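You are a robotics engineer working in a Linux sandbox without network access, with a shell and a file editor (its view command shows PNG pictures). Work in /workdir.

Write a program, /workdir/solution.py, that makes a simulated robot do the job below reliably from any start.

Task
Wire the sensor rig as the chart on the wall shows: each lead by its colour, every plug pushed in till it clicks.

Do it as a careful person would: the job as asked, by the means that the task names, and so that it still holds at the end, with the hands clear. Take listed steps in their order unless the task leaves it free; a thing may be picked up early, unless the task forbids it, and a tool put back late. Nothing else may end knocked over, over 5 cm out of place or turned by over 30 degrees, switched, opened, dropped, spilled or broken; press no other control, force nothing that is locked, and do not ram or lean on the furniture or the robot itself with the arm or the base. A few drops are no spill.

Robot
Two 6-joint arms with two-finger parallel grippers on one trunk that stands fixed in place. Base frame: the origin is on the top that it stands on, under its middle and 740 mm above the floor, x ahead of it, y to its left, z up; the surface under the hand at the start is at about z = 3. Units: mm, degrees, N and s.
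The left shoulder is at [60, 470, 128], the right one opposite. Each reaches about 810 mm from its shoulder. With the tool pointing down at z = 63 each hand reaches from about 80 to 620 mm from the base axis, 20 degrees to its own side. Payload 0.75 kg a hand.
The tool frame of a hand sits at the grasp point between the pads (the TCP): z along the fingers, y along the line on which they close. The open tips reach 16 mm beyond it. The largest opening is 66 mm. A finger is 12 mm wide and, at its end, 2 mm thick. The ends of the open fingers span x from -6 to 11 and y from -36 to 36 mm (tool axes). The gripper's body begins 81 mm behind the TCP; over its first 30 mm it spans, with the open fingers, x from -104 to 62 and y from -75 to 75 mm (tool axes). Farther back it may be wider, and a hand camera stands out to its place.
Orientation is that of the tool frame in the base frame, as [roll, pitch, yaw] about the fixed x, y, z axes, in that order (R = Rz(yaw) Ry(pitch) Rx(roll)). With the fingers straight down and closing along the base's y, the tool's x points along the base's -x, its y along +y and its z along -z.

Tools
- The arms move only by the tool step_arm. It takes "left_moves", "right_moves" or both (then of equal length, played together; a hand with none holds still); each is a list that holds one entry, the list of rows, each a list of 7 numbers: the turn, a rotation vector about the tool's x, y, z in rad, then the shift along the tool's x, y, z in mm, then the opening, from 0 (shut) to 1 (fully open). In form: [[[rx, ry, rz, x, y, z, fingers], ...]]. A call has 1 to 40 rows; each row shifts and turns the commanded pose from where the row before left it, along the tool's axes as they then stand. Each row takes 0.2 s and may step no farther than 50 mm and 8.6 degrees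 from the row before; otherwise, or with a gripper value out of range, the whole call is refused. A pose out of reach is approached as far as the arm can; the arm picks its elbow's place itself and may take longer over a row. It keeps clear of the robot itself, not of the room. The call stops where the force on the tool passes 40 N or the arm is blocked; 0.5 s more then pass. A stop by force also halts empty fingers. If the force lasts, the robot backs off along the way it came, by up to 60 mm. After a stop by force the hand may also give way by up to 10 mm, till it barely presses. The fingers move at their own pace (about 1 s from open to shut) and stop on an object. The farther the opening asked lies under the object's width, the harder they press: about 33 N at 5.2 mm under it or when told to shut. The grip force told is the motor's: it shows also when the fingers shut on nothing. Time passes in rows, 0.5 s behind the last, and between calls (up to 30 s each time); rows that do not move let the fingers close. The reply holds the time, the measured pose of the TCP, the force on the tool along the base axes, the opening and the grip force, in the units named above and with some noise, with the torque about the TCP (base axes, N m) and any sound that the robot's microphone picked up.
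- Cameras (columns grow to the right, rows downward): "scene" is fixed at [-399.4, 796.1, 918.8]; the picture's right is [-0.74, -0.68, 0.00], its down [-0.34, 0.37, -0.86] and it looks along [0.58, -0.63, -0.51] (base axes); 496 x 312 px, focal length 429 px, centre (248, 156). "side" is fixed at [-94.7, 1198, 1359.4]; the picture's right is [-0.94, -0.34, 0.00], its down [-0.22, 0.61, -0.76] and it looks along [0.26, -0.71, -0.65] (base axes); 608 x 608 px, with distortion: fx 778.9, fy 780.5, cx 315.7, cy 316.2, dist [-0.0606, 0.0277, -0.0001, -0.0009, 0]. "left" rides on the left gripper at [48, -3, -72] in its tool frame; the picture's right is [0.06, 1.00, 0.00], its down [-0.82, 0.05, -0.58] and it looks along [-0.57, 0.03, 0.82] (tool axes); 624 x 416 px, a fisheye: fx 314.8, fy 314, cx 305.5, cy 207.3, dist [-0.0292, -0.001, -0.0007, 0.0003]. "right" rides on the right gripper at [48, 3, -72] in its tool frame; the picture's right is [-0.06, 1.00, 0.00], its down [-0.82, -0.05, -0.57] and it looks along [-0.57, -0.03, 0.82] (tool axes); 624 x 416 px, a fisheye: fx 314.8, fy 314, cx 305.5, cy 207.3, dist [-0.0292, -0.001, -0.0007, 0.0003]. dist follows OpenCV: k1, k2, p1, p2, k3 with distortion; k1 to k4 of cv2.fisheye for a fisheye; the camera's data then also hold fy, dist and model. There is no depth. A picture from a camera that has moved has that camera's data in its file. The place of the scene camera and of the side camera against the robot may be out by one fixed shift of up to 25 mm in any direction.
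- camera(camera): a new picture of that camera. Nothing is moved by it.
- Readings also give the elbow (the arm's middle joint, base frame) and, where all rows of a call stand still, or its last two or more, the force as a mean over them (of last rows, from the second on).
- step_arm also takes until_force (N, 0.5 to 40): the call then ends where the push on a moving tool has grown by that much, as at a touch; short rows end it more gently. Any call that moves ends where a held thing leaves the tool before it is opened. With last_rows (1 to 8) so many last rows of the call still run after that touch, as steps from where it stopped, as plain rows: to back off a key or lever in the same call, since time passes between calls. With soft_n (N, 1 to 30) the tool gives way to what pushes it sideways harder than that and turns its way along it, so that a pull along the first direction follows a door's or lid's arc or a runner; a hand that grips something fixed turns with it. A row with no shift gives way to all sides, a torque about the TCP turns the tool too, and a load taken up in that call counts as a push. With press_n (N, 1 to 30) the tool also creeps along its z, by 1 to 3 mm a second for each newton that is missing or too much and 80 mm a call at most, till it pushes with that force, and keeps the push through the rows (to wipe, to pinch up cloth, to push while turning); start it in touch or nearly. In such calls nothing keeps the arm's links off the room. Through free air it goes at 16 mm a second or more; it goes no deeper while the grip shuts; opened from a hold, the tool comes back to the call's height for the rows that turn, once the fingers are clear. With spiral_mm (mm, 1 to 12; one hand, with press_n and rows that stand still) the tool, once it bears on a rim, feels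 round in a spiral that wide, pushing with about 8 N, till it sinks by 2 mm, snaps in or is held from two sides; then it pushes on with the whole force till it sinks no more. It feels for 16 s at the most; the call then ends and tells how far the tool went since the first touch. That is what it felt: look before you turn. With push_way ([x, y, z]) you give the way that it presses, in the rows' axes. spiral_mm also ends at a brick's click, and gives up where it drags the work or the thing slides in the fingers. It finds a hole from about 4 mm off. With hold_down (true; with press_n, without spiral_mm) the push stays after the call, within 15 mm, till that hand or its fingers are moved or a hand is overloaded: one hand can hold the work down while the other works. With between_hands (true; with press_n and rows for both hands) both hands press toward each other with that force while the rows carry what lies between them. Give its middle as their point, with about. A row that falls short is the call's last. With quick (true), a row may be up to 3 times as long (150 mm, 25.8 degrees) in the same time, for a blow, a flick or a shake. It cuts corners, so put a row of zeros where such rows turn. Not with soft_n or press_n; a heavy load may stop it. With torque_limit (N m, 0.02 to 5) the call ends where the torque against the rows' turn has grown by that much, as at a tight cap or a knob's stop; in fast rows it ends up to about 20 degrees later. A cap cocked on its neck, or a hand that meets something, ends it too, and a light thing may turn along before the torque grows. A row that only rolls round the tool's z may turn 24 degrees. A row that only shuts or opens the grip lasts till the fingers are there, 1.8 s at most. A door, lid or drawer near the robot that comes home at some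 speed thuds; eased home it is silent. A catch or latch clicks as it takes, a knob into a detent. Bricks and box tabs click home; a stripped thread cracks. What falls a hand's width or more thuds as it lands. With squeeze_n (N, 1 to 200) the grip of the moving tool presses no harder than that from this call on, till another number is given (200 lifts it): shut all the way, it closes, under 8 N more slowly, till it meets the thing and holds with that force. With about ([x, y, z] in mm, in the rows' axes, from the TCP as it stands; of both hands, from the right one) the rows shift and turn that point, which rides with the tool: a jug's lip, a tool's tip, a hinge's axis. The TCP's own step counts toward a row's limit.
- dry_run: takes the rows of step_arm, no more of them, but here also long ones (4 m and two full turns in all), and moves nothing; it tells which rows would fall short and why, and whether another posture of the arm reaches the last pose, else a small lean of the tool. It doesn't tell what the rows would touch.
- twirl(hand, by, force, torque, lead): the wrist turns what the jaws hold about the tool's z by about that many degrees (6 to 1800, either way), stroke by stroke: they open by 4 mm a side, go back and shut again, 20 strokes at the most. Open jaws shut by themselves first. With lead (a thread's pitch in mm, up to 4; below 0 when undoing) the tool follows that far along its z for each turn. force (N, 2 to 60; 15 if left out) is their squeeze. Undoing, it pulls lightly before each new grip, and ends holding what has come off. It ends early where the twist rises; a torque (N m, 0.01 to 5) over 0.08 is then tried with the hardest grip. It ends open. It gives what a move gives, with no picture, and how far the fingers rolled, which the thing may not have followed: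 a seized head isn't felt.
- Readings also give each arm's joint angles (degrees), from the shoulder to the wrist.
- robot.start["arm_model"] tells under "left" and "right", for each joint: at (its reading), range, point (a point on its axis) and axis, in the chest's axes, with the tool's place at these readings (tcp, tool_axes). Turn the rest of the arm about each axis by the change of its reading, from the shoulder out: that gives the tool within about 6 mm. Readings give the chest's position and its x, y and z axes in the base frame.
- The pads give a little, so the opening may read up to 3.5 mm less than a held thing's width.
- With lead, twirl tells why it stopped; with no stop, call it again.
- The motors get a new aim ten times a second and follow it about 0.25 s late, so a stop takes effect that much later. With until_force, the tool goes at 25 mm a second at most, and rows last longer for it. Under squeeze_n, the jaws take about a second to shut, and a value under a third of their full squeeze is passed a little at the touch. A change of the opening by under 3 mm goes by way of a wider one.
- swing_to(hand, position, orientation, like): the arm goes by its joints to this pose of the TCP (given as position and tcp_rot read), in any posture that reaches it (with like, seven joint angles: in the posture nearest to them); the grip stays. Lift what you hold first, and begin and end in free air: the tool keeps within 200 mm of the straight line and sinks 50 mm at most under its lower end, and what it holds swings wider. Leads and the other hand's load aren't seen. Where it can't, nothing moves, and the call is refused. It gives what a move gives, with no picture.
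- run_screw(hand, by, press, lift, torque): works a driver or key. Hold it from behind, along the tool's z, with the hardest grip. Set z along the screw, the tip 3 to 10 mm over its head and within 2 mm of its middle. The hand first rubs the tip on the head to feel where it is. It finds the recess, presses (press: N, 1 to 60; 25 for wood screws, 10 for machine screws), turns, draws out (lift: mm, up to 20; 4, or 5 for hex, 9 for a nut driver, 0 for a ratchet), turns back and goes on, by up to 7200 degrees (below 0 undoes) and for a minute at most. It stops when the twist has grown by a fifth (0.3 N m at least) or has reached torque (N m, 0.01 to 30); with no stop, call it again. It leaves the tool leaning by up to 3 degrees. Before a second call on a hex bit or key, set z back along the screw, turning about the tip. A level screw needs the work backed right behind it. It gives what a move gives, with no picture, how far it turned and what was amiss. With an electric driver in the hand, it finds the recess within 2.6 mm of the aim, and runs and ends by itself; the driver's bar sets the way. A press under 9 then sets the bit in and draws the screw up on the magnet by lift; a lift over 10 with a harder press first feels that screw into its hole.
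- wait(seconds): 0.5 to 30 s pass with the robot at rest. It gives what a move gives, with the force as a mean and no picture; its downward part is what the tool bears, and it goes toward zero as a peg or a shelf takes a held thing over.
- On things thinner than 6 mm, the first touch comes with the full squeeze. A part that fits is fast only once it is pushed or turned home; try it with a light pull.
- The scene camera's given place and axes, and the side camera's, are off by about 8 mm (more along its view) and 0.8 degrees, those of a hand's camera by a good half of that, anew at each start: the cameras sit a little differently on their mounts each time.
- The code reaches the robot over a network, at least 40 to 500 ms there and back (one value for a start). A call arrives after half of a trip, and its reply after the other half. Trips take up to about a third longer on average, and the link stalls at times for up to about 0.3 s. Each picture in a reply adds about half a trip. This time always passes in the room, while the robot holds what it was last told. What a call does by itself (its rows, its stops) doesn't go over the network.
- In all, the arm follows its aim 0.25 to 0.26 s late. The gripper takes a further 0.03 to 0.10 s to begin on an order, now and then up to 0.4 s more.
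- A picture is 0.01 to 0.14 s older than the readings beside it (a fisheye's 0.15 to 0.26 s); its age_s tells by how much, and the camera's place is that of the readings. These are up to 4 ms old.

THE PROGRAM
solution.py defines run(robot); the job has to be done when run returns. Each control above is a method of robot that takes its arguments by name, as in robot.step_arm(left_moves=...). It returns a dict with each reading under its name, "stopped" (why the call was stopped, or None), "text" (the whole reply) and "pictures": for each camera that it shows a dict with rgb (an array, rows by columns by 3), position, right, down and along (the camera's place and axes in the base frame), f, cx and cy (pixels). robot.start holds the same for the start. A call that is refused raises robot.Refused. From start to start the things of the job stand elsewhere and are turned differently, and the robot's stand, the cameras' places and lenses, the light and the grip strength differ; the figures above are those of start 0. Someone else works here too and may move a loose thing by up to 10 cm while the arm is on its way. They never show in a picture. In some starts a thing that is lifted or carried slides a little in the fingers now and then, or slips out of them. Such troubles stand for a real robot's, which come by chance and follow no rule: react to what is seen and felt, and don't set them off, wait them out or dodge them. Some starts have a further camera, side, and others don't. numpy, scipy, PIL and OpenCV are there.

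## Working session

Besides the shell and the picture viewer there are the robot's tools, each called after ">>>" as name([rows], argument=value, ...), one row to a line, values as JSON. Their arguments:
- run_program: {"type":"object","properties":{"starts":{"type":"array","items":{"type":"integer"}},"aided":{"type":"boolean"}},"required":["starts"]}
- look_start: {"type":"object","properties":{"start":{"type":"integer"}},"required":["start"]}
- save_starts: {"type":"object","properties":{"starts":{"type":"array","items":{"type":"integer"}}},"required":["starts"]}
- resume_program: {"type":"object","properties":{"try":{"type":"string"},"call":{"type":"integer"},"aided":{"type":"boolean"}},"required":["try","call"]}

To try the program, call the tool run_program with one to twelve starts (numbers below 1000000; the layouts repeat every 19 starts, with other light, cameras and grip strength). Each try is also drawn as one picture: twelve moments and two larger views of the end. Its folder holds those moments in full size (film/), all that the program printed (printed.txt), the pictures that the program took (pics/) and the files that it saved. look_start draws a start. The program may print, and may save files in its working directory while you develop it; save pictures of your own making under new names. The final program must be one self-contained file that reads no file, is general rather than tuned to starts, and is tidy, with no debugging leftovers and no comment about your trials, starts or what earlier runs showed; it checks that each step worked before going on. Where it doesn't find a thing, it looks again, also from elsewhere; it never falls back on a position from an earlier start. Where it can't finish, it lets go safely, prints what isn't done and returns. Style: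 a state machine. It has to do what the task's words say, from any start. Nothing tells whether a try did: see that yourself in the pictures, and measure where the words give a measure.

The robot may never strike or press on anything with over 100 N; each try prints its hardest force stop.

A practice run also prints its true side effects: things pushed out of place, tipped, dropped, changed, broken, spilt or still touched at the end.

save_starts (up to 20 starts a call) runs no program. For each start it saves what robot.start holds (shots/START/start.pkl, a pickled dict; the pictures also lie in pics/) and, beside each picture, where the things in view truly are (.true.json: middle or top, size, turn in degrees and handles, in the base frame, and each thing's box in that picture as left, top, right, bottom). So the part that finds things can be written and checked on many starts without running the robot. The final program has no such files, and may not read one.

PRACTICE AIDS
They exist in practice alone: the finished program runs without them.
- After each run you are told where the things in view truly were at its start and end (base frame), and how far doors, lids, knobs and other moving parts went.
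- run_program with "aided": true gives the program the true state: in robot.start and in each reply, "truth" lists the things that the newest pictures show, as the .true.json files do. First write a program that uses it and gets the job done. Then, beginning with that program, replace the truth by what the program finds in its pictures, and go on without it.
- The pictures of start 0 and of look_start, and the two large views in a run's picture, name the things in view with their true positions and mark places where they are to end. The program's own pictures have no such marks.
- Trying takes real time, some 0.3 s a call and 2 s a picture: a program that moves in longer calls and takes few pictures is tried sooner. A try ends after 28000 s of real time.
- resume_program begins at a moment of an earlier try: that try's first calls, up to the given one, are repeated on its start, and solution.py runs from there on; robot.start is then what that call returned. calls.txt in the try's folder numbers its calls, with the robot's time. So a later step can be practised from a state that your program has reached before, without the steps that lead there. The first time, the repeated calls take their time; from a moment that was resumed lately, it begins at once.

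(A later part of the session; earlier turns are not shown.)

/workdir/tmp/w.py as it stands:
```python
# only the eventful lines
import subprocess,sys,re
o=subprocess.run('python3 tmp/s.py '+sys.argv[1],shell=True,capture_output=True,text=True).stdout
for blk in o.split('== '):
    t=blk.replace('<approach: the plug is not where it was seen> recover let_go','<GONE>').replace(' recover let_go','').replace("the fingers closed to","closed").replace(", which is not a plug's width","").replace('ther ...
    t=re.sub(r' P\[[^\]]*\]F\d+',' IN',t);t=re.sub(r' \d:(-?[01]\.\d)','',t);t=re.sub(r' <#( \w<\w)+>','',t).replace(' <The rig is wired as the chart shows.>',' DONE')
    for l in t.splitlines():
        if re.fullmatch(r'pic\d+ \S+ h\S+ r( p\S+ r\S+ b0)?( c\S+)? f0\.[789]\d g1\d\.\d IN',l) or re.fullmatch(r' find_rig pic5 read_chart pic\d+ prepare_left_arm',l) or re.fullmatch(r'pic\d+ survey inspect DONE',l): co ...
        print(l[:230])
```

View /workdir/tmp/a.png

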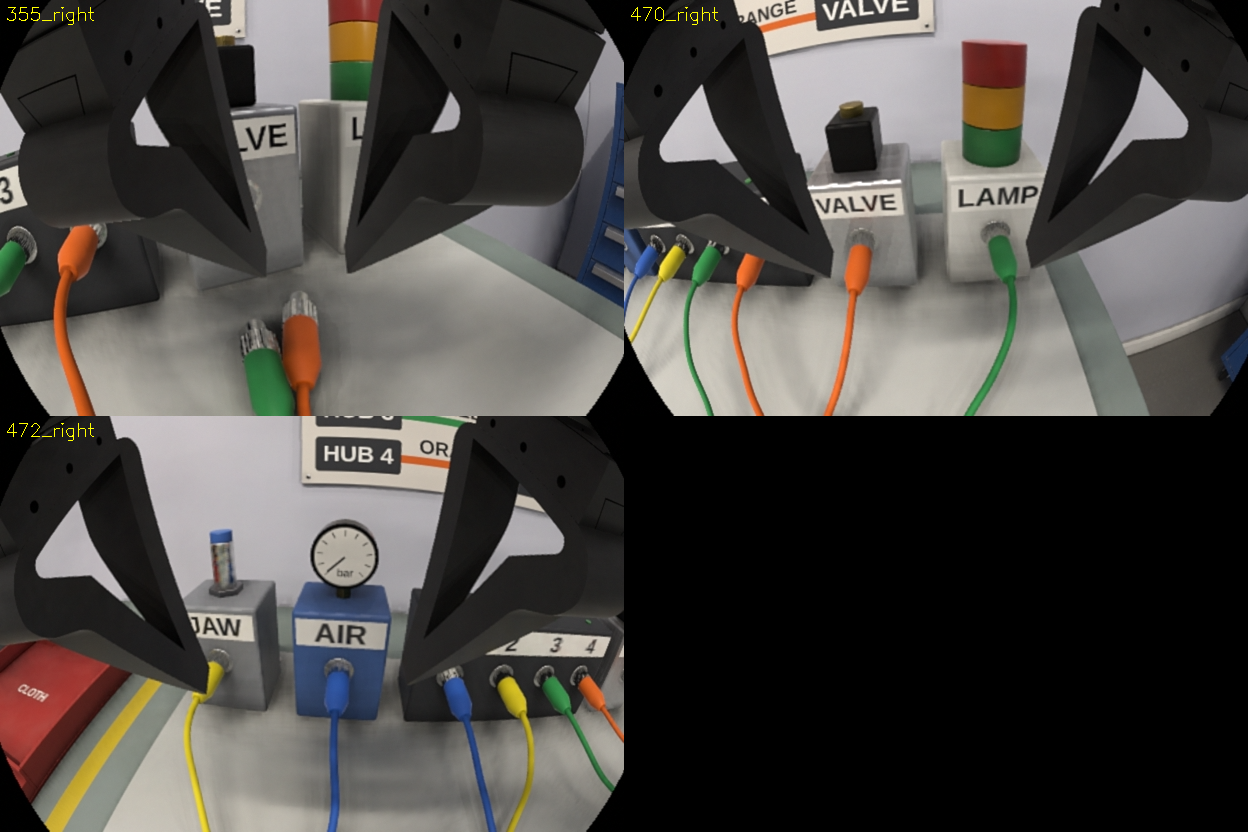

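>>> run_program(starts=[3804,3805,3808,3809,3810])

```text
start 3804: the program ran to its end; ended at 617 s after 399 calls; force stops 0; side effects: none; picture: runs/033_start3804/film.png
truly, at the start (base frame, mm): yellow lead middle [265.0, -129.0, 6.0]; yellow plug middle [383.0, -83.0, 11.0], turned -88.0 degrees; yellow plug middle [386.0, -167.0, 11.0], turned -88.0 degrees; blue lead middle [243.0, 8.0, 6.0]; blue plug middle [365.0, 42.0, 11.0], turned -93.0 degrees; blue plug middle [360.0, -41.0, 11.0], turned -93.0 degrees; orange lead middle [271.0, -353.0, 6.0]; orange plug middle [397.0, -366.0, 11.0], turned -115.0 degrees; orange plug middle [361.0, -442.0, 11.0], turned -115.0 degrees; green lead middle [214.0, -228.0, 6.0]; green plug middle [341.0, -228.0, 11.0], turned -110.0 degrees; green plug middle [313.0, -307.0, 11.0], turned -110.0 degrees; black loupe middle [210.0, 410.0, 20.0], turned -90.0 degrees; red caddy middle [400.0, 290.0, 15.0], turned -90.0 degrees; orange oilstone middle [200.0, 338.0, 13.0], turned 0.0 degrees; marking blue tin middle [210.0, 255.0, 16.0], turned -90.0 degrees
truly, at the end (base frame, mm): yellow lead middle [355.0, -69.0, 32.0]; yellow plug middle [461.0, 40.0, 52.0], turned -89.0 degrees; yellow plug middle [461.0, -178.0, 54.0], turned -90.0 degrees; blue lead middle [345.0, -90.0, 30.0]; blue plug middle [461.0, -50.0, 53.0], turned -90.0 degrees; blue plug middle [461.0, -133.0, 53.0], turned -89.0 degrees; orange lead middle [345.0, -312.0, 32.0]; orange plug middle [461.0, -268.0, 54.0], turned -89.0 degrees; orange plug middle [461.0, -350.0, 54.0], turned -90.0 degrees; green lead middle [354.0, -330.0, 35.0]; green plug middle [460.0, -223.0, 54.0], turned -89.0 degrees;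 green plug middle [461.0, -440.0, 54.0], turned -91.0 degrees; black loupe middle [210.0, 410.0, 20.0], turned -90.0 degrees; orange oilstone middle [200.0, 338.0, 13.0], turned 0.0 degrees; red caddy middle [400.0, 290.0, 15.0], turned -90.0 degrees; marking blue tin middle [210.0, 255.0, 16.0], turned -90.0 degrees
The rig is wired as the chart shows.

start 3805: the program ran to its end; ended at 585 s after 396 calls; force stops 0; side effects: none; picture: runs/033_start3805/film.png
truly, at the start (base frame, mm): yellow lead middle [185.0, -82.0, 6.0]; yellow plug middle [311.0, -82.0, 11.0], turned -109.0 degrees; yellow plug middle [284.0, -161.0, 11.0], turned -109.0 degrees; blue lead middle [315.0, -58.0, 6.0]; blue plug middle [398.0, -29.0, 11.0], turned -60.0 degrees; blue plug middle [440.0, -101.0, 11.0], turned -60.0 degrees; orange lead middle [145.0, -293.0, 6.0]; orange plug middle [271.0, -277.0, 11.0], turned -105.0 degrees; orange plug middle [252.0, -362.0, 11.0], turned -99.0 degrees; green lead middle [233.0, -307.0, 6.0]; green plug middle [355.0, -272.0, 11.0], turned -93.0 degrees; green plug middle [350.0, -356.0, 11.0], turned -94.0 degrees; black loupe middle [210.0, 410.0, 20.0], turned -90.0 degrees; red caddy middle [400.0, 290.0, 15.0], turned -90.0 degrees; orange oilstone middle [200.0, 338.0, 13.0], turned 0.0 degrees; marking blue tin middle [210.0, 255.0, 16.0], turned -90.0 degrees
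truly, at the end (base frame, mm): yellow lead middle [356.0, -71.0, 31.0]; yellow plug middle [461.0, 40.0, 54.0], turned -88.0 degrees; yellow plug middle [461.0, -178.0, 54.0], turned -90.0 degrees; blue lead middle [375.0, -35.0, 35.0]; blue plug middle [461.0, -50.0, 53.0], turned -90.0 degrees; blue plug middle [461.0, -133.0, 53.0], turned -90.0 degrees; orange lead middle [345.0, -308.0, 32.0]; orange plug middle [461.0, -268.0, 54.0], turned -90.0 degrees; orange plug middle [461.0, -350.0, 54.0], turned -90.0 degrees; green lead middle [356.0, -332.0, 30.0]; green plug middle [461.0, -222.0, 53.0], turned -89.0 degrees; green plug middle [461.0, -440.0, 54.0], turned -90.0 degrees; black loupe middle [210.0, 410.0, 20.0], turned -90.0 degrees; orange oilstone middle [200.0, 338.0, 13.0], turned 0.0 degrees; red caddy middle [400.0, 290.0, 15.0], turned -90.0 degrees; marking blue tin middle [210.0, 255.0, 16.0], turned -90.0 degrees
The rig is wired as the chart shows.

start 3808: the program ran to its end; ended at 567 s after 396 calls; force stops 0; side effects: none; picture: runs/033_start3808/film.png
truly, at the start (base frame, mm): yellow lead middle [218.0, -149.0, 6.0]; yellow plug middle [324.0, -79.0, 11.0], turned -76.0 degrees; yellow plug middle [345.0, -160.0, 11.0], turned -76.0 degrees; blue lead middle [277.0, -2.0, 6.0]; blue plug middle [389.0, 58.0, 11.0], turned -81.0 degrees; blue plug middle [402.0, -25.0, 11.0], turned -81.0 degrees; orange lead middle [175.0, -322.0, 6.0]; orange plug middle [298.0, -290.0, 11.0], turned -95.0 degrees; orange plug middle [291.0, -374.0, 11.0], turned -95.0 degrees; green lead middle [308.0, -293.0, 6.0]; green plug middle [410.0, -217.0, 11.0], turned -73.0 degrees; green plug middle [435.0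, -298.0, 11.0], turned -73.0 degrees; black loupe middle [210.0, 410.0, 20.0], turned -90.0 degrees; red caddy middle [400.0, 290.0, 15.0], turned -90.0 degrees; orange oilstone middle [200.0, 338.0, 13.0], turned 0.0 degrees; marking blue tin middle [210.0, 255.0, 16.0], turned -90.0 degrees
truly, at the end (base frame, mm): yellow lead middle [355.0, -69.0, 33.0]; yellow plug middle [460.0, 40.0, 54.0], turned -89.0 degrees; yellow plug middle [461.0, -178.0, 54.0], turned -90.0 degrees; blue lead middle [345.0, -89.0, 30.0]; blue plug middle [461.0, -50.0, 53.0], turned -90.0 degrees; blue plug middle [461.0, -132.0, 53.0], turned -90.0 degrees; orange lead middle [344.0, -311.0, 30.0]; orange plug middle [460.0, -268.0, 53.0], turned -89.0 degrees; orange plug middle [460.0, -350.0, 54.0], turned -90.0 degrees; green lead middle [355.0, -332.0, 34.0]; green plug middle [461.0, -223.0, 54.0], turned -89.0 degrees; green plug middle [461.0, -440.0, 54.0], turned -90.0 degrees; black loupe middle [210.0, 410.0, 20.0], turned -90.0 degrees; red caddy middle [400.0, 290.0, 15.0], turned -90.0 degrees; marking blue tin middle [210.0, 255.0, 16.0], turned -90.0 degrees; small oiler middle [210.0, 180.0, 59.0], turned -90.0 degrees
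The rig is wired as the chart shows.

start 3809: the program ran to its end; ended at 572 s after 403 calls; force stops 0; side effects: none; picture: runs/033_start3809/film.png
truly, at the start (base frame, mm): yellow lead middle [173.0, -261.0, 6.0]; yellow plug middle [285.0, -202.0, 11.0], turned -82.0 degrees; yellow plug middle [297.0, -285.0, 11.0], turned -82.0 degrees; blue lead middle [240.0, 22.0, 6.0]; blue plug middle [360.0, 61.0, 11.0], turned -91.0 degrees; blue plug middle [359.0, -23.0, 11.0], turned -91.0 degrees; orange lead middle [280.0, -384.0, 6.0]; orange plug middle [406.0, -371.0, 11.0], turned -103.0 degrees; orange plug middle [386.0, -453.0, 11.0], turned -103.0 degrees; green lead middle [297.0, -243.0, 11.0]; green plug middle [416.0, -213.0, 11.0], turned -94.0 degrees; green plug middle [411.0, -298.0, 11.0], turned -93.0 degrees; small oiler middle [210.0, 180.0, 59.0], turned -90.0 degrees; marking blue tin middle [210.0, 255.0, 16.0], turned -90.0 degrees; red caddy middle [400.0, 290.0, 15.0], turned -90.0 degrees; orange oilstone middle [200.0, 338.0, 13.0], turned 0.0 degrees
truly, at the end (base frame, mm): yellow lead middle [397.0, -44.0, 41.0]; yellow plug middle [461.0, 40.0, 53.0], turned -89.0 degrees; yellow plug middle [461.0, -177.0, 53.0], turned -90.0 degrees; blue lead middle [345.0, -91.0, 30.0]; blue plug middle [461.0, -50.0, 53.0], turned -90.0 degrees; blue plug middle [461.0, -132.0, 53.0], turned -90.0 degrees; orange lead middle [345.0, -309.0, 32.0]; orange plug middle [461.0, -268.0, 54.0], turned -89.0 degrees; orange plug middle [461.0, -350.0, 54.0], turned -91.0 degrees; green lead middle [405.0, -281.0, 55.0]; green plug middle [461.0, -222.0, 53.0], turned -90.0 degrees; green plug middle [461.0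, -438.0, 53.0], turned -93.0 degrees; black loupe middle [210.0, 410.0, 20.0], turned -90.0 degrees; red caddy middle [400.0, 290.0, 15.0], turned -90.0 degrees; small oiler middle [210.0, 180.0, 59.0], turned -90.0 degrees
The rig is wired as the chart shows.

start 3810: the program ran to its end; ended at 528 s after 401 calls; force stops 0; side effects: none; picture: runs/033_start3810/film.png
truly, at the start (base frame, mm): yellow lead middle [215.0, -157.0, 6.0]; yellow plug middle [323.0, -92.0, 11.0], turned -77.0 degrees; yellow plug middle [341.0, -173.0, 11.0], turned -79.0 degrees; blue lead middle [228.0, 15.0, 6.0]; blue plug middle [349.0, 51.0, 11.0], turned -93.0 degrees; blue plug middle [345.0, -33.0, 11.0], turned -93.0 degrees; orange lead middle [265.0, -378.0, 6.0]; orange plug middle [391.0, -373.0, 11.0], turned -107.0 degrees; orange plug middle [366.0, -453.0, 11.0], turned -107.0 degrees; green lead middle [270.0, -253.0, 6.0]; green plug middle [395.0, -233.0, 11.0], turned -101.0 degrees; green plug middle [379.0, -316.0, 11.0], turned -101.0 degrees; black loupe middle [210.0, 410.0, 20.0], turned -90.0 degrees; red caddy middle [400.0, 290.0, 15.0], turned -90.0 degrees; orange oilstone middle [200.0, 338.0, 13.0], turned 0.0 degrees; marking blue tin middle [210.0, 255.0, 16.0], turned -90.0 degrees
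truly, at the end (base frame, mm): yellow lead middle [355.0, -68.0, 33.0]; yellow plug middle [461.0, 40.0, 53.0], turned -90.0 degrees; yellow plug middle [461.0, -178.0, 54.0], turned -91.0 degrees; blue lead middle [345.0, -89.0, 30.0]; blue plug middle [461.0, -50.0, 54.0], turned -89.0 degrees; blue plug middle [461.0, -133.0, 53.0], turned -90.0 degrees; orange lead middle [345.0, -305.0, 31.0]; orange plug middle [461.0, -268.0, 54.0], turned -89.0 degrees; orange plug middle [461.0, -350.0, 54.0], turned -91.0 degrees; green lead middle [354.0, -333.0, 33.0]; green plug middle [460.0, -223.0, 54.0], turned -89.0 degrees; green plug middle [461.0, -440.0, 54.0], turned -90.0 degrees; black loupe middle [210.0, 410.0, 20.0], turned -90.0 degrees; orange oilstone middle [200.0, 338.0, 13.0], turned 0.0 degrees; red caddy middle [400.0, 290.0, 15.0], turned -90.0 degrees; marking blue tin middle [210.0, 255.0, 16.0], turned -90.0 degrees
The rig is wired as the chart shows.
```

```bash
cd /workdir && python3 tmp/w.py 033
```

```text
runs/033_start3804
pic70 survey 3:None inspect DONE
runs/033_start3805
pic54 y(-160,118) h-18>0 r c0.7 f0.72 g12.9 L[-51.6, -0.6, 25.2] IN
runs/033_start3808
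pic60 y(-148,123) h14>0 r c0.9 f0.96 risk0.12 g14.0 IN
pic69 survey 4:None inspect DONE
runs/033_start3809
pic46 y(-175,-86) h8>3 r f0.93 risk0.32 <# back 0 aside -27 gap 22 err [-1.7  2.  -0.8]> g14.1 IN
pic59 o(-66,-174) h-14>5 r f0.94 risk0.18 <# back 24 aside 0 gap 26 err [ 0.6  0.2 -0.2]> g14.0 IN
pic68 survey 3:None inspect DONE
runs/033_start3810
pic38 b(-122,254) h36>1 r f0.94 <# back 0 aside 0 gap 26 err [-3.6  0.1 -1. ]> g13.0 IN
pic64 o(-107,-259) h-32>6 r f0.78 g13.2 L[-56.3, -1.9, 25.3] IN
```

>>> run_program(starts=[57012,57013,57014,57015,57017])

```text
start 57012: the program ran to its end; ended at 525 s after 404 calls; force stops 0; side effects: none; picture: runs/034_start57012/film.png
truly, at the start (base frame, mm): yellow lead middle [152.0, -265.0, 6.0]; yellow plug middle [260.0, -188.0, 11.0], turned -74.0 degrees; yellow plug middle [275.0, -278.0, 11.0], turned -73.0 degrees; blue lead middle [235.0, 63.0, 6.0]; blue plug middle [358.0, 34.0, 11.0], turned -123.0 degrees; blue plug middle [313.0, -37.0, 11.0], turned -123.0 degrees; orange lead middle [283.0, -301.0, 6.0]; orange plug middle [407.0, -273.0, 11.0], turned -97.0 degrees; orange plug middle [397.0, -356.0, 11.0], turned -97.0 degrees; green lead middle [308.0, -161.0, 11.0]; green plug middle [431.0, -148.0, 11.0], turned -102.0 degrees; green plug middle [414.0, -231.0, 11.0], turned -102.0 degrees; small oiler middle [210.0, 180.0, 59.0], turned -90.0 degrees; marking blue tin middle [210.0, 255.0, 16.0], turned -90.0 degrees; red caddy middle [400.0, 290.0, 15.0], turned -90.0 degrees; orange oilstone middle [200.0, 338.0, 13.0], turned 0.0 degrees
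truly, at the end (base frame, mm): yellow lead middle [354.0, -69.0, 35.0]; yellow plug middle [461.0, 40.0, 53.0], turned -89.0 degrees; yellow plug middle [461.0, -178.0, 54.0], turned -90.0 degrees; blue lead middle [346.0, -96.0, 29.0]; blue plug middle [461.0, -50.0, 53.0], turned -90.0 degrees; blue plug middle [461.0, -133.0, 53.0], turned -89.0 degrees; orange lead middle [344.0, -312.0, 31.0]; orange plug middle [460.0, -268.0, 54.0], turned -89.0 degrees; orange plug middle [460.0, -350.0, 54.0], turned -90.0 degrees; green lead middle [353.0, -329.0, 37.0]; green plug middle [461.0, -223.0, 53.0], turned -89.0 degrees; green plug middle [461.0, -440.0, 53.0], turned -91.0 degrees; black loupe middle [210.0, 410.0, 20.0], turned -90.0 degrees; orange oilstone middle [200.0, 338.0, 13.0], turned 0.0 degrees; red caddy middle [400.0, 290.0, 15.0], turned -90.0 degrees; marking blue tin middle [210.0, 255.0, 16.0], turned -90.0 degrees
The rig is wired as the chart shows.

start 57013: the program ran to its end; ended at 713 s after 477 calls; force stops 0; side effects: none; picture: runs/034_start57013/film.png
truly, at the start (base frame, mm): yellow lead middle [186.0, -108.0, 7.0]; yellow plug middle [305.0, -68.0, 11.0], turned -90.0 degrees; yellow plug middle [305.0, -151.0, 11.0], turned -90.0 degrees; blue lead middle [274.0, -57.0, 6.0]; blue plug middle [363.0, 32.0, 11.0], turned -65.0 degrees; blue plug middle [399.0, -43.0, 11.0], turned -65.0 degrees; orange lead middle [268.0, -394.0, 6.0]; orange plug middle [389.0, -355.0, 11.0], turned -91.0 degrees; orange plug middle [387.0, -439.0, 11.0], turned -91.0 degrees; green lead middle [203.0, -212.0, 6.0]; green plug middle [330.0, -215.0, 11.0], turned -111.0 degrees; green plug middle [300.0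, -293.0, 11.0], turned -111.0 degrees; small oiler middle [210.0, 180.0, 59.0], turned -90.0 degrees; marking blue tin middle [210.0, 255.0, 16.0], turned -90.0 degrees; red caddy middle [400.0, 290.0, 15.0], turned -90.0 degrees; orange oilstone middle [200.0, 338.0, 13.0], turned 0.0 degrees
truly, at the end (base frame, mm): yellow lead middle [356.0, -68.0, 31.0]; yellow plug middle [461.0, 39.0, 53.0], turned -89.0 degrees; yellow plug middle [460.0, -178.0, 54.0], turned -91.0 degrees; blue lead middle [345.0, -97.0, 31.0]; blue plug middle [461.0, -50.0, 53.0], turned -89.0 degrees; blue plug middle [461.0, -133.0, 53.0], turned -88.0 degrees; orange lead middle [376.0, -372.0, 46.0]; orange plug middle [460.0, -269.0, 53.0], turned -87.0 degrees; orange plug middle [460.0, -351.0, 53.0], turned -88.0 degrees; green lead middle [356.0, -332.0, 33.0]; green plug middle [461.0, -223.0, 54.0], turned -90.0 degrees; green plug middle [461.0, -440.0, 54.0], turned -90.0 degrees; black loupe middle [210.0, 410.0, 20.0], turned -90.0 degrees; orange oilstone middle [200.0, 338.0, 13.0], turned 0.0 degrees; red caddy middle [400.0, 290.0, 15.0], turned -90.0 degrees; marking blue tin middle [210.0, 255.0, 16.0], turned -90.0 degrees
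take: the fingers closed to 3.9 mm, which is not a plug's width
The rig is wired as the chart shows.

start 57014: the program ran to its end; ended at 709 s after 420 calls; force stops 0; side effects: none; picture: runs/034_start57014/film.png
truly, at the start (base frame, mm): yellow lead middle [176.0, -152.0, 6.0]; yellow plug middle [300.0, -127.0, 11.0], turned -98.0 degrees; yellow plug middle [288.0, -210.0, 11.0], turned -98.0 degrees; blue lead middle [296.0, 9.0, 6.0]; blue plug middle [418.0, 42.0, 11.0], turned -94.0 degrees; blue plug middle [412.0, -41.0, 11.0], turned -94.0 degrees; orange lead middle [141.0, -276.0, 5.0]; orange plug middle [267.0, -277.0, 11.0], turned -110.0 degrees; orange plug middle [238.0, -356.0, 11.0], turned -110.0 degrees; green lead middle [303.0, -305.0, 11.0]; green plug middle [416.0, -250.0, 11.0], turned -83.0 degrees; green plug middle [426.0, -334.0, 11.0], turned -83.0 degrees; black loupe middle [210.0, 410.0, 20.0], turned -90.0 degrees; red caddy middle [400.0, 290.0, 15.0], turned -90.0 degrees; orange oilstone middle [200.0, 338.0, 13.0], turned 0.0 degrees; marking blue tin middle [210.0, 255.0, 16.0], turned -90.0 degrees
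truly, at the end (base frame, mm): yellow lead middle [355.0, -74.0, 35.0]; yellow plug middle [461.0, 40.0, 53.0], turned -89.0 degrees; yellow plug middle [461.0, -178.0, 53.0], turned -89.0 degrees; blue lead middle [345.0, -87.0, 29.0]; blue plug middle [461.0, -50.0, 53.0], turned -89.0 degrees; blue plug middle [460.0, -133.0, 53.0], turned -89.0 degrees; orange lead middle [344.0, -312.0, 31.0]; orange plug middle [460.0, -267.0, 54.0], turned -89.0 degrees; orange plug middle [461.0, -350.0, 54.0], turned -90.0 degrees; green lead middle [356.0, -331.0, 30.0]; green plug middle [460.0, -223.0, 54.0], turned -89.0 degrees; green plug middle [460.0, -440.0, 54.0], turned -90.0 degrees; orange oilstone middle [200.0, 338.0, 13.0], turned 0.0 degrees; red caddy middle [400.0, 290.0, 15.0], turned -90.0 degrees; marking blue tin middle [210.0, 255.0, 16.0], turned -90.0 degrees; small oiler middle [210.0, 180.0, 59.0], turned -90.0 degrees
The rig is wired as the chart shows.

start 57015: the program ran to its end; ended at 633 s after 404 calls; force stops 0; side effects: none; picture: runs/034_start57015/film.png
truly, at the start (base frame, mm): yellow lead middle [150.0, -122.0, 6.0]; yellow plug middle [276.0, -113.0, 11.0], turned -106.0 degrees; yellow plug middle [254.0, -194.0, 11.0], turned -105.0 degrees; blue lead middle [305.0, -100.0, 6.0]; blue plug middle [418.0, -43.0, 11.0], turned -82.0 degrees; blue plug middle [429.0, -126.0, 11.0], turned -82.0 degrees; orange lead middle [158.0, -296.0, 6.0]; orange plug middle [278.0, -256.0, 11.0], turned -90.0 degrees; orange plug middle [277.0, -340.0, 11.0], turned -91.0 degrees; green lead middle [251.0, -218.0, 6.0]; green plug middle [378.0, -221.0, 11.0], turned -111.0 degrees; green plug middle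 [348.0, -299.0, 11.0], turned -111.0 degrees; black loupe middle [210.0, 410.0, 20.0], turned -90.0 degrees; red caddy middle [400.0, 290.0, 15.0], turned -90.0 degrees; orange oilstone middle [200.0, 338.0, 13.0], turned 0.0 degrees; marking blue tin middle [210.0, 255.0, 16.0], turned -90.0 degrees
truly, at the end (base frame, mm): yellow lead middle [354.0, -69.0, 35.0]; yellow plug middle [461.0, 40.0, 53.0], turned -89.0 degrees; yellow plug middle [461.0, -178.0, 53.0], turned -89.0 degrees; blue lead middle [345.0, -92.0, 29.0]; blue plug middle [461.0, -50.0, 54.0], turned -88.0 degrees; blue plug middle [461.0, -133.0, 53.0], turned -89.0 degrees; orange lead middle [345.0, -299.0, 34.0]; orange plug middle [461.0, -267.0, 54.0], turned -91.0 degrees; orange plug middle [460.0, -350.0, 54.0], turned -91.0 degrees; green lead middle [358.0, -325.0, 56.0]; green plug middle [461.0, -223.0, 53.0], turned -89.0 degrees; green plug middle [461.0, -439.0, 53.0], turned -92.0 degrees; black loupe middle [210.0, 410.0, 20.0], turned -90.0 degrees; orange oilstone middle [200.0, 338.0, 13.0], turned 0.0 degrees; red caddy middle [400.0, 290.0, 15.0], turned -90.0 degrees; marking blue tin middle [210.0, 255.0, 16.0], turned -90.0 degrees
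The rig is wired as the chart shows.

start 57017: the program ran to its end; ended at 1479 s after 976 calls; force stops 0; side effects: none; picture: runs/034_start57017/film.png
truly, at the start (base frame, mm): yellow lead middle [283.0, -76.0, 7.0]; yellow plug middle [412.0, -93.0, 11.0], turned -121.0 degrees; yellow plug middle [370.0, -163.0, 11.0], turned -119.0 degrees; blue lead middle [200.0, 21.0, 5.0]; blue plug middle [320.0, 61.0, 11.0], turned -91.0 degrees; blue plug middle [319.0, -23.0, 11.0], turned -91.0 degrees; orange lead middle [341.0, -363.0, 6.0]; orange plug middle [467.0, -375.0, 11.0], turned -114.0 degrees; orange plug middle [432.0, -451.0, 11.0], turned -114.0 degrees; green lead middle [326.0, -196.0, 6.0]; green plug middle [448.0, -228.0, 11.0], turned -124.0 degrees; green plug middle [401.0, -298.0, 11.0], turned -124.0 degrees; small oiler middle [260.0, 180.0, 59.0], turned -90.0 degrees; marking blue tin middle [260.0, 255.0, 16.0], turned -90.0 degrees; red caddy middle [450.0, 290.0, 15.0], turned -90.0 degrees; orange oilstone middle [250.0, 338.0, 13.0], turned 0.0 degrees
truly, at the end (base frame, mm): yellow lead middle [407.0, -78.0, 32.0]; yellow plug middle [511.0, 40.0, 53.0], turned -90.0 degrees; yellow plug middle [511.0, -177.0, 53.0], turned -90.0 degrees; blue lead middle [395.0, -91.0, 29.0]; blue plug middle [511.0, -50.0, 53.0], turned -89.0 degrees; blue plug middle [511.0, -132.0, 53.0], turned -90.0 degrees; orange lead middle [395.0, -311.0, 31.0]; orange plug middle [511.0, -268.0, 53.0], turned -89.0 degrees; orange plug middle [511.0, -350.0, 54.0], turned -90.0 degrees; green lead middle [404.0, -332.0, 35.0]; green plug middle [511.0, -223.0, 54.0], turned -88.0 degrees; green plug middle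 [511.0, -440.0, 54.0], turned -90.0 degrees; black loupe middle [260.0, 410.0, 20.0], turned -90.0 degrees; orange oilstone middle [250.0, 338.0, 13.0], turned 0.0 degrees; marking blue tin middle [260.0, 255.0, 16.0], turned -90.0 degrees; small oiler middle [260.0, 180.0, 59.0], turned -90.0 degrees
push: stopped in row 4 (right hand): the arm was blocked; the commanded pose is now the measured one
push: no click with the nose 10 mm in
The rig is wired as the chart shows.
```

```bash
cd /workdir && python3 tmp/w.py 034; cat tmp/faults.py
```

```text
runs/034_start57012
pic60 o(-74,-158) h-6>6 r f0.94 g14.0 L[-55.3, 0.1, 23.8] IN
runs/034_start57013
pic48 y(-174,35) h-41>3 r f0.92 risk0.27 <# back 48 aside 0 gap 26 err [-1.2  0.6 -1.9]> g3.9 <take: closed 3.9 mm>
pic62 b(-32,171) h27>2 r f0.94 risk0.19 <# back 0 aside 27 gap 26 err [-2.2 -1.6 -2.9]> g13.7 IN
pic70 b(-74,255) h33>1 r f0.83 risk0.32 <# pull right [-135.  213.   22.] [-48. -33.   0.]> pull_out let_go
pic90 survey 3:None 1:2.1 0:None inspect DONE
runs/034_start57014
pic54 b(-54,245) h15>1 r f0.94 <# back 0 aside 0 gap 26 err [-0.3  0.6 -2.6]> g13.3 IN
pic59 y(-172,72) h-8>0 r c1.0 f0.79 risk0.36 <# pull right [-250.   83.   22.] [-63.   9.  -0.]> pull_out let_go
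pic77 survey 4:None inspect DONE
runs/034_start57015
pic69 survey 4:None inspect DONE
runs/034_start57017
pic54 y(-100,123) h14>0 r c2.0 f0.90 g12.9 line_up lay_down let_go
pic61 y(-90,165) h25>0 r c2.0 f0.94 g13.1 line_up <# back 0 aside 0 gap 0 err [-2.5  3.9 -3.3]> lay_down let_go
pic68 y(-161,200) h56>0 r c2.0 f0.94 g13.2 line_up lay_down let_go
pic75 y(-122,172) h39>0 r c2.0 f0.94 g12.9 line_up lay_down let_go
pic98 y(-87,126) h13>0 r c2.0 f0.94 g13.3 line_up lay_down let_go
pic105 y(-140,186) h27>0 r c2.0 f0.96 <# pull right [-175.  168.   22.] [-21. -11.   0.]> pull_out let_go
pic113 y(-160,183) h43>0 r c2.0 f0.94 g12.9 line_up lay_down let_go
pic120 y(-89,120) h-0>0 r c2.0 f0.90 <# pull right [-137.  117.   22.] [-34.  -3.  -0.]> pull_out let_go
pic128 y(-124,131) h14>0 r c2.0 f0.94 g13.0 line_up lay_down let_go
pic135 y(-144,186) h26>0 r c2.0 f0.94 <# pull none> pull_out f0.94 <# back 12 aside 0 gap 26 err [1.2 1.2 0.6]> g13.0 line_up lay_down let_go
pic146 y(-119,120) h0>0 r c2.0 f0.92 <# pull right [-158.  120.   22.] [-24.  -0.   0.]> pull_out let_go
pic154 y(-143,126) h7>0 r c2.0 f0.96 g13.3 line_up lay_down let_go
pic161 y(-90,120) h-0>0 r c2.0 f0.95 <# pull right [-138.  118.   22.] [-34.  -2.   0.]> pull_out let_go
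pic169 y(-124,132) h11>0 r c2.0 f0.96 risk0.19 <# back 0 aside -27 gap 26 err [-1.   2.2 -1.2]> g13.0 line_up lay_down let_go
pic176 y(-89,119) h23>0 r c2.0 f0.93 <# pull right [-129.  101.   22.] [-26. -12.   0.]> pull_out let_go
pic184 y(-116,110) h23>0 r c2.0 f0.96 <# back 12 aside 0 gap 22 err [ 2.  -0.3  0.2]> g13.1 line_up lay_down let_go
pic191 y(-145,186) h26>0 r c2.0 f0.94 <# pull none> pull_out f0.94 <# back 0 aside 27 gap 26 err [-2.1 -1.6 -2.2]> g13.1 <push: stopped in row 4 (right hand): the arm was blocked; the commande> <push: no click with the nose 10 mm 
pic199 survey inspect <# back 0 aside 0 gap 26 err [-3.8  1.4 -3. ]> press_home
pic204 survey inspect press_home

_choose=Job.choose
LEFT=[0]
def choose(self,plug,socket):
    if plug.pose.p[1]>130 and LEFT[0]<2 and socket not in self.filled:
        self.plug,self.socket,self.hold,self.misses=plug,socket,None,0
        self.grasp=plan_grasp(self.arms[1:],plug,socket,self.filled-{socket})
        if self.grasp: return True
        log('# left cannot')
    return _choose(self,plug,socket)
Job.choose=choose
_take=Job.take
def take(self):
    if self.arm.side=='left': LEFT[0]+=1
    return _take(self)
Job.take=take
_mh=Job.measure_hold
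N=[0]
def measure_hold(self):
    N[0]+=1
    if N[0] in (2,7,14):
        log('# drop at',self.nose().round())
        self.arm.robot.step_arm(**{self.arm.side+'_moves':[[[0,0,0,0,0,0,.5]]*3]})
        self.arm.send([],5)
    return _mh(self)
Job.measure_hold=measure_hold
```

```bash
cd /workdir && grep -v '^#trace' runs/034_start57017/log.txt | grep -v 'in socket' | sed -n '1,3p;/pic54 survey/,/pic61 survey/p' | cut -c1-190; grep -B4 -A5 'blocked' runs/034_start57017/log.txt | cut -c1-520; grep ' take ' runs/034_start57017/log.txt | cut -c1-70 | tail -14; grep -h -- '-> 0 ' runs/0{2[4-9],3[0-4]}*/log.txt | grep survey | sed 's/.*-> 0//' | sort | uniq -c | sort -k1 -n -r | head -30; cat src/20_calibration.py
```

```text
20s pic5 find_rig [True, True, True, True, True][ 541.9 -202.1   -0.7]
25s pic6 read_chart {2: 'blue', 4: 'green', 3: 'yellow', 5: 'orange', 1: 'blue', 7: 'green', 0: 'yellow', 6: 'orange'}
40s pic10 prepare_left_arm [True, True, True, True, True, True, True, True, True, True][ 536.9 -192.5   -1.4]
397s pic54 survey yellow [-100.5  122.8    9.9] h14 -> 0 right p32 r0 b0 c2.0
404s pic56 approach [-101.1  122.8   11. ] tilt -2 fit 0.90 risk 0.00
417s pic57 take gap 12.9 hold [-12.9  -0.2  21.2]
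417s pic57 line_up 
428s pic57 lay_down 
432s pic57 let_go 
443s pic61 survey yellow [-90.  165.   10.1] h25 -> 0 right p32 r0 b0 c2.0
1322s pic197 approach [-146.2  185.7   11.1] tilt -2 fit 0.94 risk 0.00
# back 0 aside 27 gap 26 err [-2.1 -1.6 -2.2]
1344s pic198 take gap 13.1 hold [-13.4  -0.2  26.3]
1359s pic199 line_up entry [-2.9  0.1 -0.2] bias [-0.  -0.  -0.8] hold [-13.9  -0.2  26.9] pitch 30 roll 21 F 20
!! push: stopped in row 4 (right hand): the arm was blocked; the commanded pose is now the measured one
!! push: no click with the nose 10 mm in
#trace -28,-0.6,-1.0 -26,-0.4,-4.2 -19,-0.2,-0.2 -16,0.5,-0.1 -11,0.1,-0.8 -7,-0.4,-0.0 -5,0.2,0.4 -3,0.1,-0.2 -0,0.2,-0.2 2,0.9,-0.0
#trace lean 3:4.0,0.5,-0.1|0,5,1 6:4.3,0.6,0.0|-7,-4,0 8:6.3,0.6,0.3|-4,4,1 10:6.7,0.6,0.6|-8,3,-1 13:7.2,0.1,1.1|-13,-3,-2 16:7.9,0.1,1.4|-14,1,0 18:8.7,-0.5,2.9|-23,-8,-1 20:9.2,-0.1,3.0|-19,1,2 grip 33.4
1375s pic199 push entry [10.3 -2.   3. ] bias [-0.  -0.  -0.8] hold [-13.9  -0.2  26.9] pitch 31 roll 21 F 23
1379s pic199 survey 
417s pic57 take gap 12.9 hold [-12.9  -0.2  21.2]
463s pic64 take gap 13.1 hold [-12.7  -0.   22.2]
510s pic71 take gap 13.2 hold [-15.1  -0.3  21.3]
558s pic78 take gap 12.9 hold [-12.2  -0.2  22.4]
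603s pic85 take gap 13.4 hold [-12.3  -0.4  21.5]
672s pic93 take gap 13.0 hold [-12.5   0.2  22.2]
739s pic101 take gap 13.3 hold [-12.   -0.1  23.8]
831s pic116 take gap 12.9 hold [-8.6 -0.1 19.5]
923s pic131 take gap 13.0 hold [-12.5  -0.4  22.5]
987s pic142 take gap 13.0 hold [-13.1  -0.4  21.8]
1079s pic157 take gap 13.3 hold [-14.6  -0.5  25.6]
1179s pic172 take gap 13.0 hold [-6.3 -0.3 20.5]
1275s pic187 take gap 13.1 hold [-13.   -0.2  21.9]
1344s pic198 take gap 13.1 hold [-13.4  -0.2  26.3]
     27  right p32 r0 b0 c1.0
     22  right p32 r0 b0 c2.0
     17  right p32 r0 b0 c0.9
      5  right p37 r0 b0 c2.3
      3  right p32 r0 b0 c1.7
      2  right p32 r0 b0 c0.8
      2  right p32 r0 b0 c0.7
      1  right p32 r0 b0 c1.8
      1  right p32 r0 b0 c1.6
      1  right p32 r0 b0 c1.4
      1  left p32 r-7 b0 c10.0
      1  left p32 r-14 b0 c4.3
# ---------------------------------------------------------------- kinematics and calibration

class Chain:
    """An arm's kinematics in the base frame, as its motors read it."""

    def __init__(self, start, side):
        model = start["arm_model"][side]
        self.used = [i for i, axis in enumerate(model["axis"]) if np.linalg.norm(axis) > 0.5]
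        chest = Pose(np.array(start["chest position"], float), np.array(start["chest axes"], float).T)
        self.home = np.radians(model["at"])[self.used]
        self.limits = np.radians(model["range"])[self.used]
        self.points = chest.apply(np.array(model["point"]))[self.used]
        self.axes = unit((np.array(model["axis"]) @ chest.R.T)[self.used])
        self.tool = chest @ Pose(np.array(model["tcp"], float), nearest_rotation(np.array(model["tool_axes"]).T))

    def links(self, q):
        """The tool's pose, and each joint's axis and a point on it."""
        R, shift = np.eye(3), np.zeros(3)
        axes, points = np.empty((6, 3)), np.empty((6, 3))
        for j, joint in enumerate(turn(self.axes * (q - self.home)[:, None])):
            axes[j], points[j] = R @ self.axes[j], R @ self.points[j] + shift
            R = R @ joint
            shift = points[j] - R @ self.points[j]
        return Pose(shift, R) @ self.tool, axes, points

    def pose(self, q):
        return self.links(q)[0]

    def jacobian(self, q, point=None):
        pose, axes, points = self.links(q)
        return np.vstack([np.cross(axes, (pose.p if point is None else point) - points).T, axes.T])

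    def solve(self, goal, q):
        """The joint angles near q that come closest to the goal, and the miss in mm."""
        scale = np.array([1, 1, 1, 200, 200, 200.0])
        for _ in range(40):
            miss = self.pose(q).step_to(goal) * scale
            if np.abs(miss).max() < 0.01:
                break
            J = self.jacobian(q) * scale[:, None]
            step = np.linalg.solve(J.T @ J + 25 * np.eye(6), J.T @ miss)
            q = np.clip(q + step / max(1, np.abs(step).max() / 0.4), *self.limits.T)
        return q, float(np.linalg.norm(miss))

    def loads(self, q):
        """Rough torques (N m) that the arm's own weight puts on its joints."""
        pose, axes, points = self.links(q)
        masses = ((1, 0.8, 0.25 * points[1] + 0.75 * points[2]), (2, 0.75, 0.5 * (points[2] + points[4])),
                  (5, 0.9, pose.p - 115 * pose.R[:, 2]))
        torques = np.zeros(6)
        for last, mass, centre in masses:
            n = last + 1
            torques[:n] += mass * 9.8e-3 * (np.cross(centre - points[:n], -Z) * axes[:n]).sum(1)
        return torques


class Calibration:
    """Estimates where the rig stands and how each arm and camera differ from their readings.

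    Unknowns: the rig's place and yaw in the base frame and, for each arm, the joints' offsets,
    the joints' flex under the arm's weight, the camera's shift and turn on its mount and the
    arm's shift and turn on its seat.
    """
    RIG_SPREAD = np.array([70, 150, 2, 8 * DEG])
    OFFSET_SPREAD = np.array([1.2, 1.2, 1.2, 3, 2, 3]) * DEG
    FLEX_SPREAD = np.array([1e-3, 0.15, 0.2, 0.3, 0.4, 1e-3]) * DEG
    MOUNT_SPREAD = np.r_[[5.0] * 3, [0.6 * DEG] * 3]
    SEAT_SPREAD = np.r_[[1.0] * 3, [0.5 * DEG] * 3]
    UNMODELLED = np.diag(np.r_[[0.6] * 3, [0.12 * DEG] * 3] ** 2)

    def __init__(self, start):
        self.chains, self.mounts, self.first = {}, {}, {}
        for n, side in enumerate(("right", "left")):
            self.chains[side] = Chain(start, side)
            self.mounts[side] = read_pose(start, side).inverse() @ View(start["pictures"][side]).reported
            self.first[side] = 4 + 24 * n
        arm = np.r_[self.OFFSET_SPREAD, self.FLEX_SPREAD, self.MOUNT_SPREAD, self.SEAT_SPREAD]
        self.prior_weight = np.diag(np.r_[self.RIG_SPREAD, arm, arm] ** -2.0)
        self.prior = np.zeros(len(self.prior_weight))
        self.x = self.prior.copy()
        self.covariance = np.linalg.inv(self.prior_weight)
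        self.sightings = []

    def assume_rig(self, x, y):
        self.sightings = []
        self.prior[:2] = x, y
        self.x = self.prior.copy()
        self.covariance = np.linalg.inv(self.prior_weight)

    @property
    def base(self):
        """The base frame, seen from the rig's."""
        return Pose(self.x[:3], turn(self.x[3] * Z)).inverse()

    def _part(self, side, part):
        return slice(self.first[side] + 6 * part, self.first[side] + 6 * part + 6)

    def _bend(self, side, q):
        return self.x[self._part(side, 0)] + self.x[self._part(side, 1)] * self.chains[side].loads(q)

    def mount(self, side):
        return self.mounts[side].nudged(self.x[self._part(side, 2)])

    def seat(self, side):
        """The frame of an arm's readings, seen from the rig's."""
        foot = Pose(self.chains[side].points[0], np.eye(3))
        return self.base @ foot.nudged(self.x[self._part(side, 3)]) @ foot.inverse()

    def tool(self, side, q):
        """The tool's true pose at these readings."""
        return self.seat(side) @ self.chains[side].pose(q + self._bend(side, q))

    def joints(self, side, goal, q):
        """The readings near q that put the tool truly at the goal, and the miss in mm."""
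        goal = self.seat(side).inverse() @ goal
        for _ in range(2):
            bent, miss = self.chains[side].solve(goal, q + self._bend(side, q))
            q = bent - self._bend(side, bent)
        return q, miss

    def camera(self, side, q):
        """The camera's true pose at these readings, and its derivative by the unknowns."""
        chain, base = self.chains[side], self.seat(side)
        bent = q + self._bend(side, q)
        tool = chain.pose(bent)
        camera = tool @ self.mount(side)
        A = np.zeros((6, len(self.x)))
        J = np.kron(np.eye(2), base.R) @ chain.jacobian(bent, camera.p)
        A[:, self._part(side, 0)] = J
        A[:, self._part(side, 1)] = J * chain.loads(q)
        A[:, self._part(side, 2)] = np.kron(np.eye(2), base.R @ tool.R)
        swing = np.block([[np.eye(3), np.cross(camera.p - chain.points[0], np.eye(3))], [np.zeros((3, 3)), np.eye(3)]])
        A[:, self._part(side, 3)] = np.kron(np.eye(2), base.R) @ swing
        camera = base @ camera
        A[:3, :3] = -base.R
        A[:, 3] = -np.r_[np.cross(Z, camera.p), Z]
        return camera, A

    def expect(self, side, q):
        camera, A = self.camera(side, q)
        return camera, A @ self.covariance @ A.T + self.UNMODELLED

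    def add_mount(self, side, step, weight):
        """Takes in the mount's error as measured from the fingers."""
        part = self._part(side, 2)
        self.prior[part] = self.x[part] = step
        self.prior_weight[part, part] = weight
        self.solve()

    def add_sighting(self, side, q, pose, weight):
        """Takes in a camera pose measured from the rig's face, which is too low to tell its pitch well."""
        swing = np.r_[np.cross(Y, pose.p - 65 * Z), Y] * 0.5 * DEG
        noise = self.UNMODELLED + np.outer(swing, swing)
        self.sightings.append((side, q, pose, weight @ np.linalg.inv(np.eye(6) + noise @ weight)))
        self.solve()

    def solve(self):
        for _ in range(6):
            H, b = self.prior_weight.copy(), self.prior_weight @ (self.prior - self.x)
            for n, (side, q, pose, weight) in enumerate(self.sightings):
                camera, A = self.camera(side, q)
                miss = camera.step_to(pose)
                if 3 < n < len(self.sightings) - 1:
                    weight = weight / (1 + miss @ weight @ miss / 30)
                H += A.T @ weight @ A
                b += A.T @ weight @ miss
            self.covariance = np.linalg.inv(H)
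            step = self.covariance @ b
            self.x = self.x + step
            if step @ H @ step < 20:
                break


def read_pose(reading, side):
    R = Rotation.from_euler("xyz", reading[side + "_tcp_rot"], degrees=True).as_matrix()
    return Pose(np.array(reading[side + "_position"], float), R)


def finger_outline(gap):
    """Points, tangents and outward directions on the fingertips' outline, in the tool frame."""
    points, tangents, outward = [], [], []
    for sign in (-1, 1):
        sides = ((TIP_NEAR, TIP_FAR, np.linspace(0.15, 0.85, 8), -Y),
                 (TIP_FAR, FINGER_FAR, np.linspace(0.05, 1, 16), -Y),
                 (TIP_NEAR + TIP_THICKNESS * Y, FINGER_NEAR, np.linspace(0.1, 1, 12), X + 0.5 * Z))
        for a, b, shares, out in sides:
            mirror = np.array([1, sign, 1])
            points.append((a + shares[:, None] * (b - a) + 0.5 * gap * Y) * mirror)
            tangents.append(np.tile(unit(b - a) * mirror, (len(shares), 1)))
            outward.append(np.tile(unit(out) * mirror, (len(shares), 1)))
    return np.vstack(points), np.vstack(tangents), np.vstack(outward)


def measure_mount(views, nominal):
    """The camera's error on its mount and the weight of it, from views of the open fingers."""
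    view = copy.copy(views[0])
    image = np.max([v.grey for v in views], axis=0)
    points, tangents, outward = finger_outline(view.gap)
    sight = points - nominal.p
    across = unit(np.cross(tangents, sight))
    across *= np.sign((across * outward).sum(1))[:, None]
    shifts = np.array(list(itertools.product(np.arange(-15, 15.1, 1.25), repeat=3)))
    view.pose = nominal
    inner = view.sample(image, (points - across)[None] - shifts[:, None])
    outer = view.sample(image, (points + across)[None] - shifts[:, None])
    step = np.r_[shifts[np.clip((outer - inner) / (outer + inner + 10), -0.1, 0.3).mean(1).argmax()], np.zeros(3)]
    prior = np.diag(Calibration.MOUNT_SPREAD ** -2.0)
    for reach in (2, 1.5, 1, 0.7):
        view.pose = nominal.nudged(step)
        edges = find_edges(view, image, points, tangents, across, reach, 1)
        usable = edges.slope > 4
        if usable.sum() < 40:
            return None
        pixels, J = view.pose_jacobian(points, view.pose)
        misses, J = edges.misses(pixels), np.einsum("na,nab->nb", edges.normals, J)
        weighted = J.T * robust_weights(misses, usable) / 8
        step = step - np.linalg.solve(weighted @ J + prior, weighted @ misses + prior @ step)
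    if np.mean(usable & (np.abs(misses) < 0.8)) < 0.6:
        return None
    return step, weighted @ J + prior
```

```bash
cd /workdir && ls src tmp | head -80 && wc -l src/*.py && cp -r src tmp/src_v34
```

```text
src:
10_geometry.py
20_calibration.py
30_rig.py
35_chart.py
40_plugs.py
50_arm.py
60_planning.py
70_job.py

tmp:
a.png
a1.png
base.py
build.sh
d0.pkl
d4.pkl
d7.pkl
debug.py
exp_common.py
faults.py
geo.py
kin.py
m.py
m_right0.png
m_right1.png
m_scene0.png
m_scene1.png
m_side0.png
m_side1.png
mont.py
mount.py
o1
o2
p.sh
plug0.py
rig0.py
s.py
sight.pkl
sol_019.py
src_v17
src_v23
src_v27
src_v29
sub.py
t1.py
t10.py
t11.py
t12.py
t13.py
t14.py
t15.py
t16.py
t17.py
t18.py
t19.py
t2.py
t20.py
t21.py
t22.py
t23.py
t24.py
t25.py
t26.py
t27.py
t28.py
t29.py
t3.py
t30.py
t31.py
t32.py
t33.py
t34.py
t35.py
t36.py
t37.py
t38.py
t39.py
t4.py
t40.py
  289 src/10_geometry.py
  222 src/20_calibration.py
  176 src/30_rig.py
  105 src/35_chart.py
  268 src/40_plugs.py
  171 src/50_arm.py
  282 src/60_planning.py
  480 src/70_job.py
 1993 total
```

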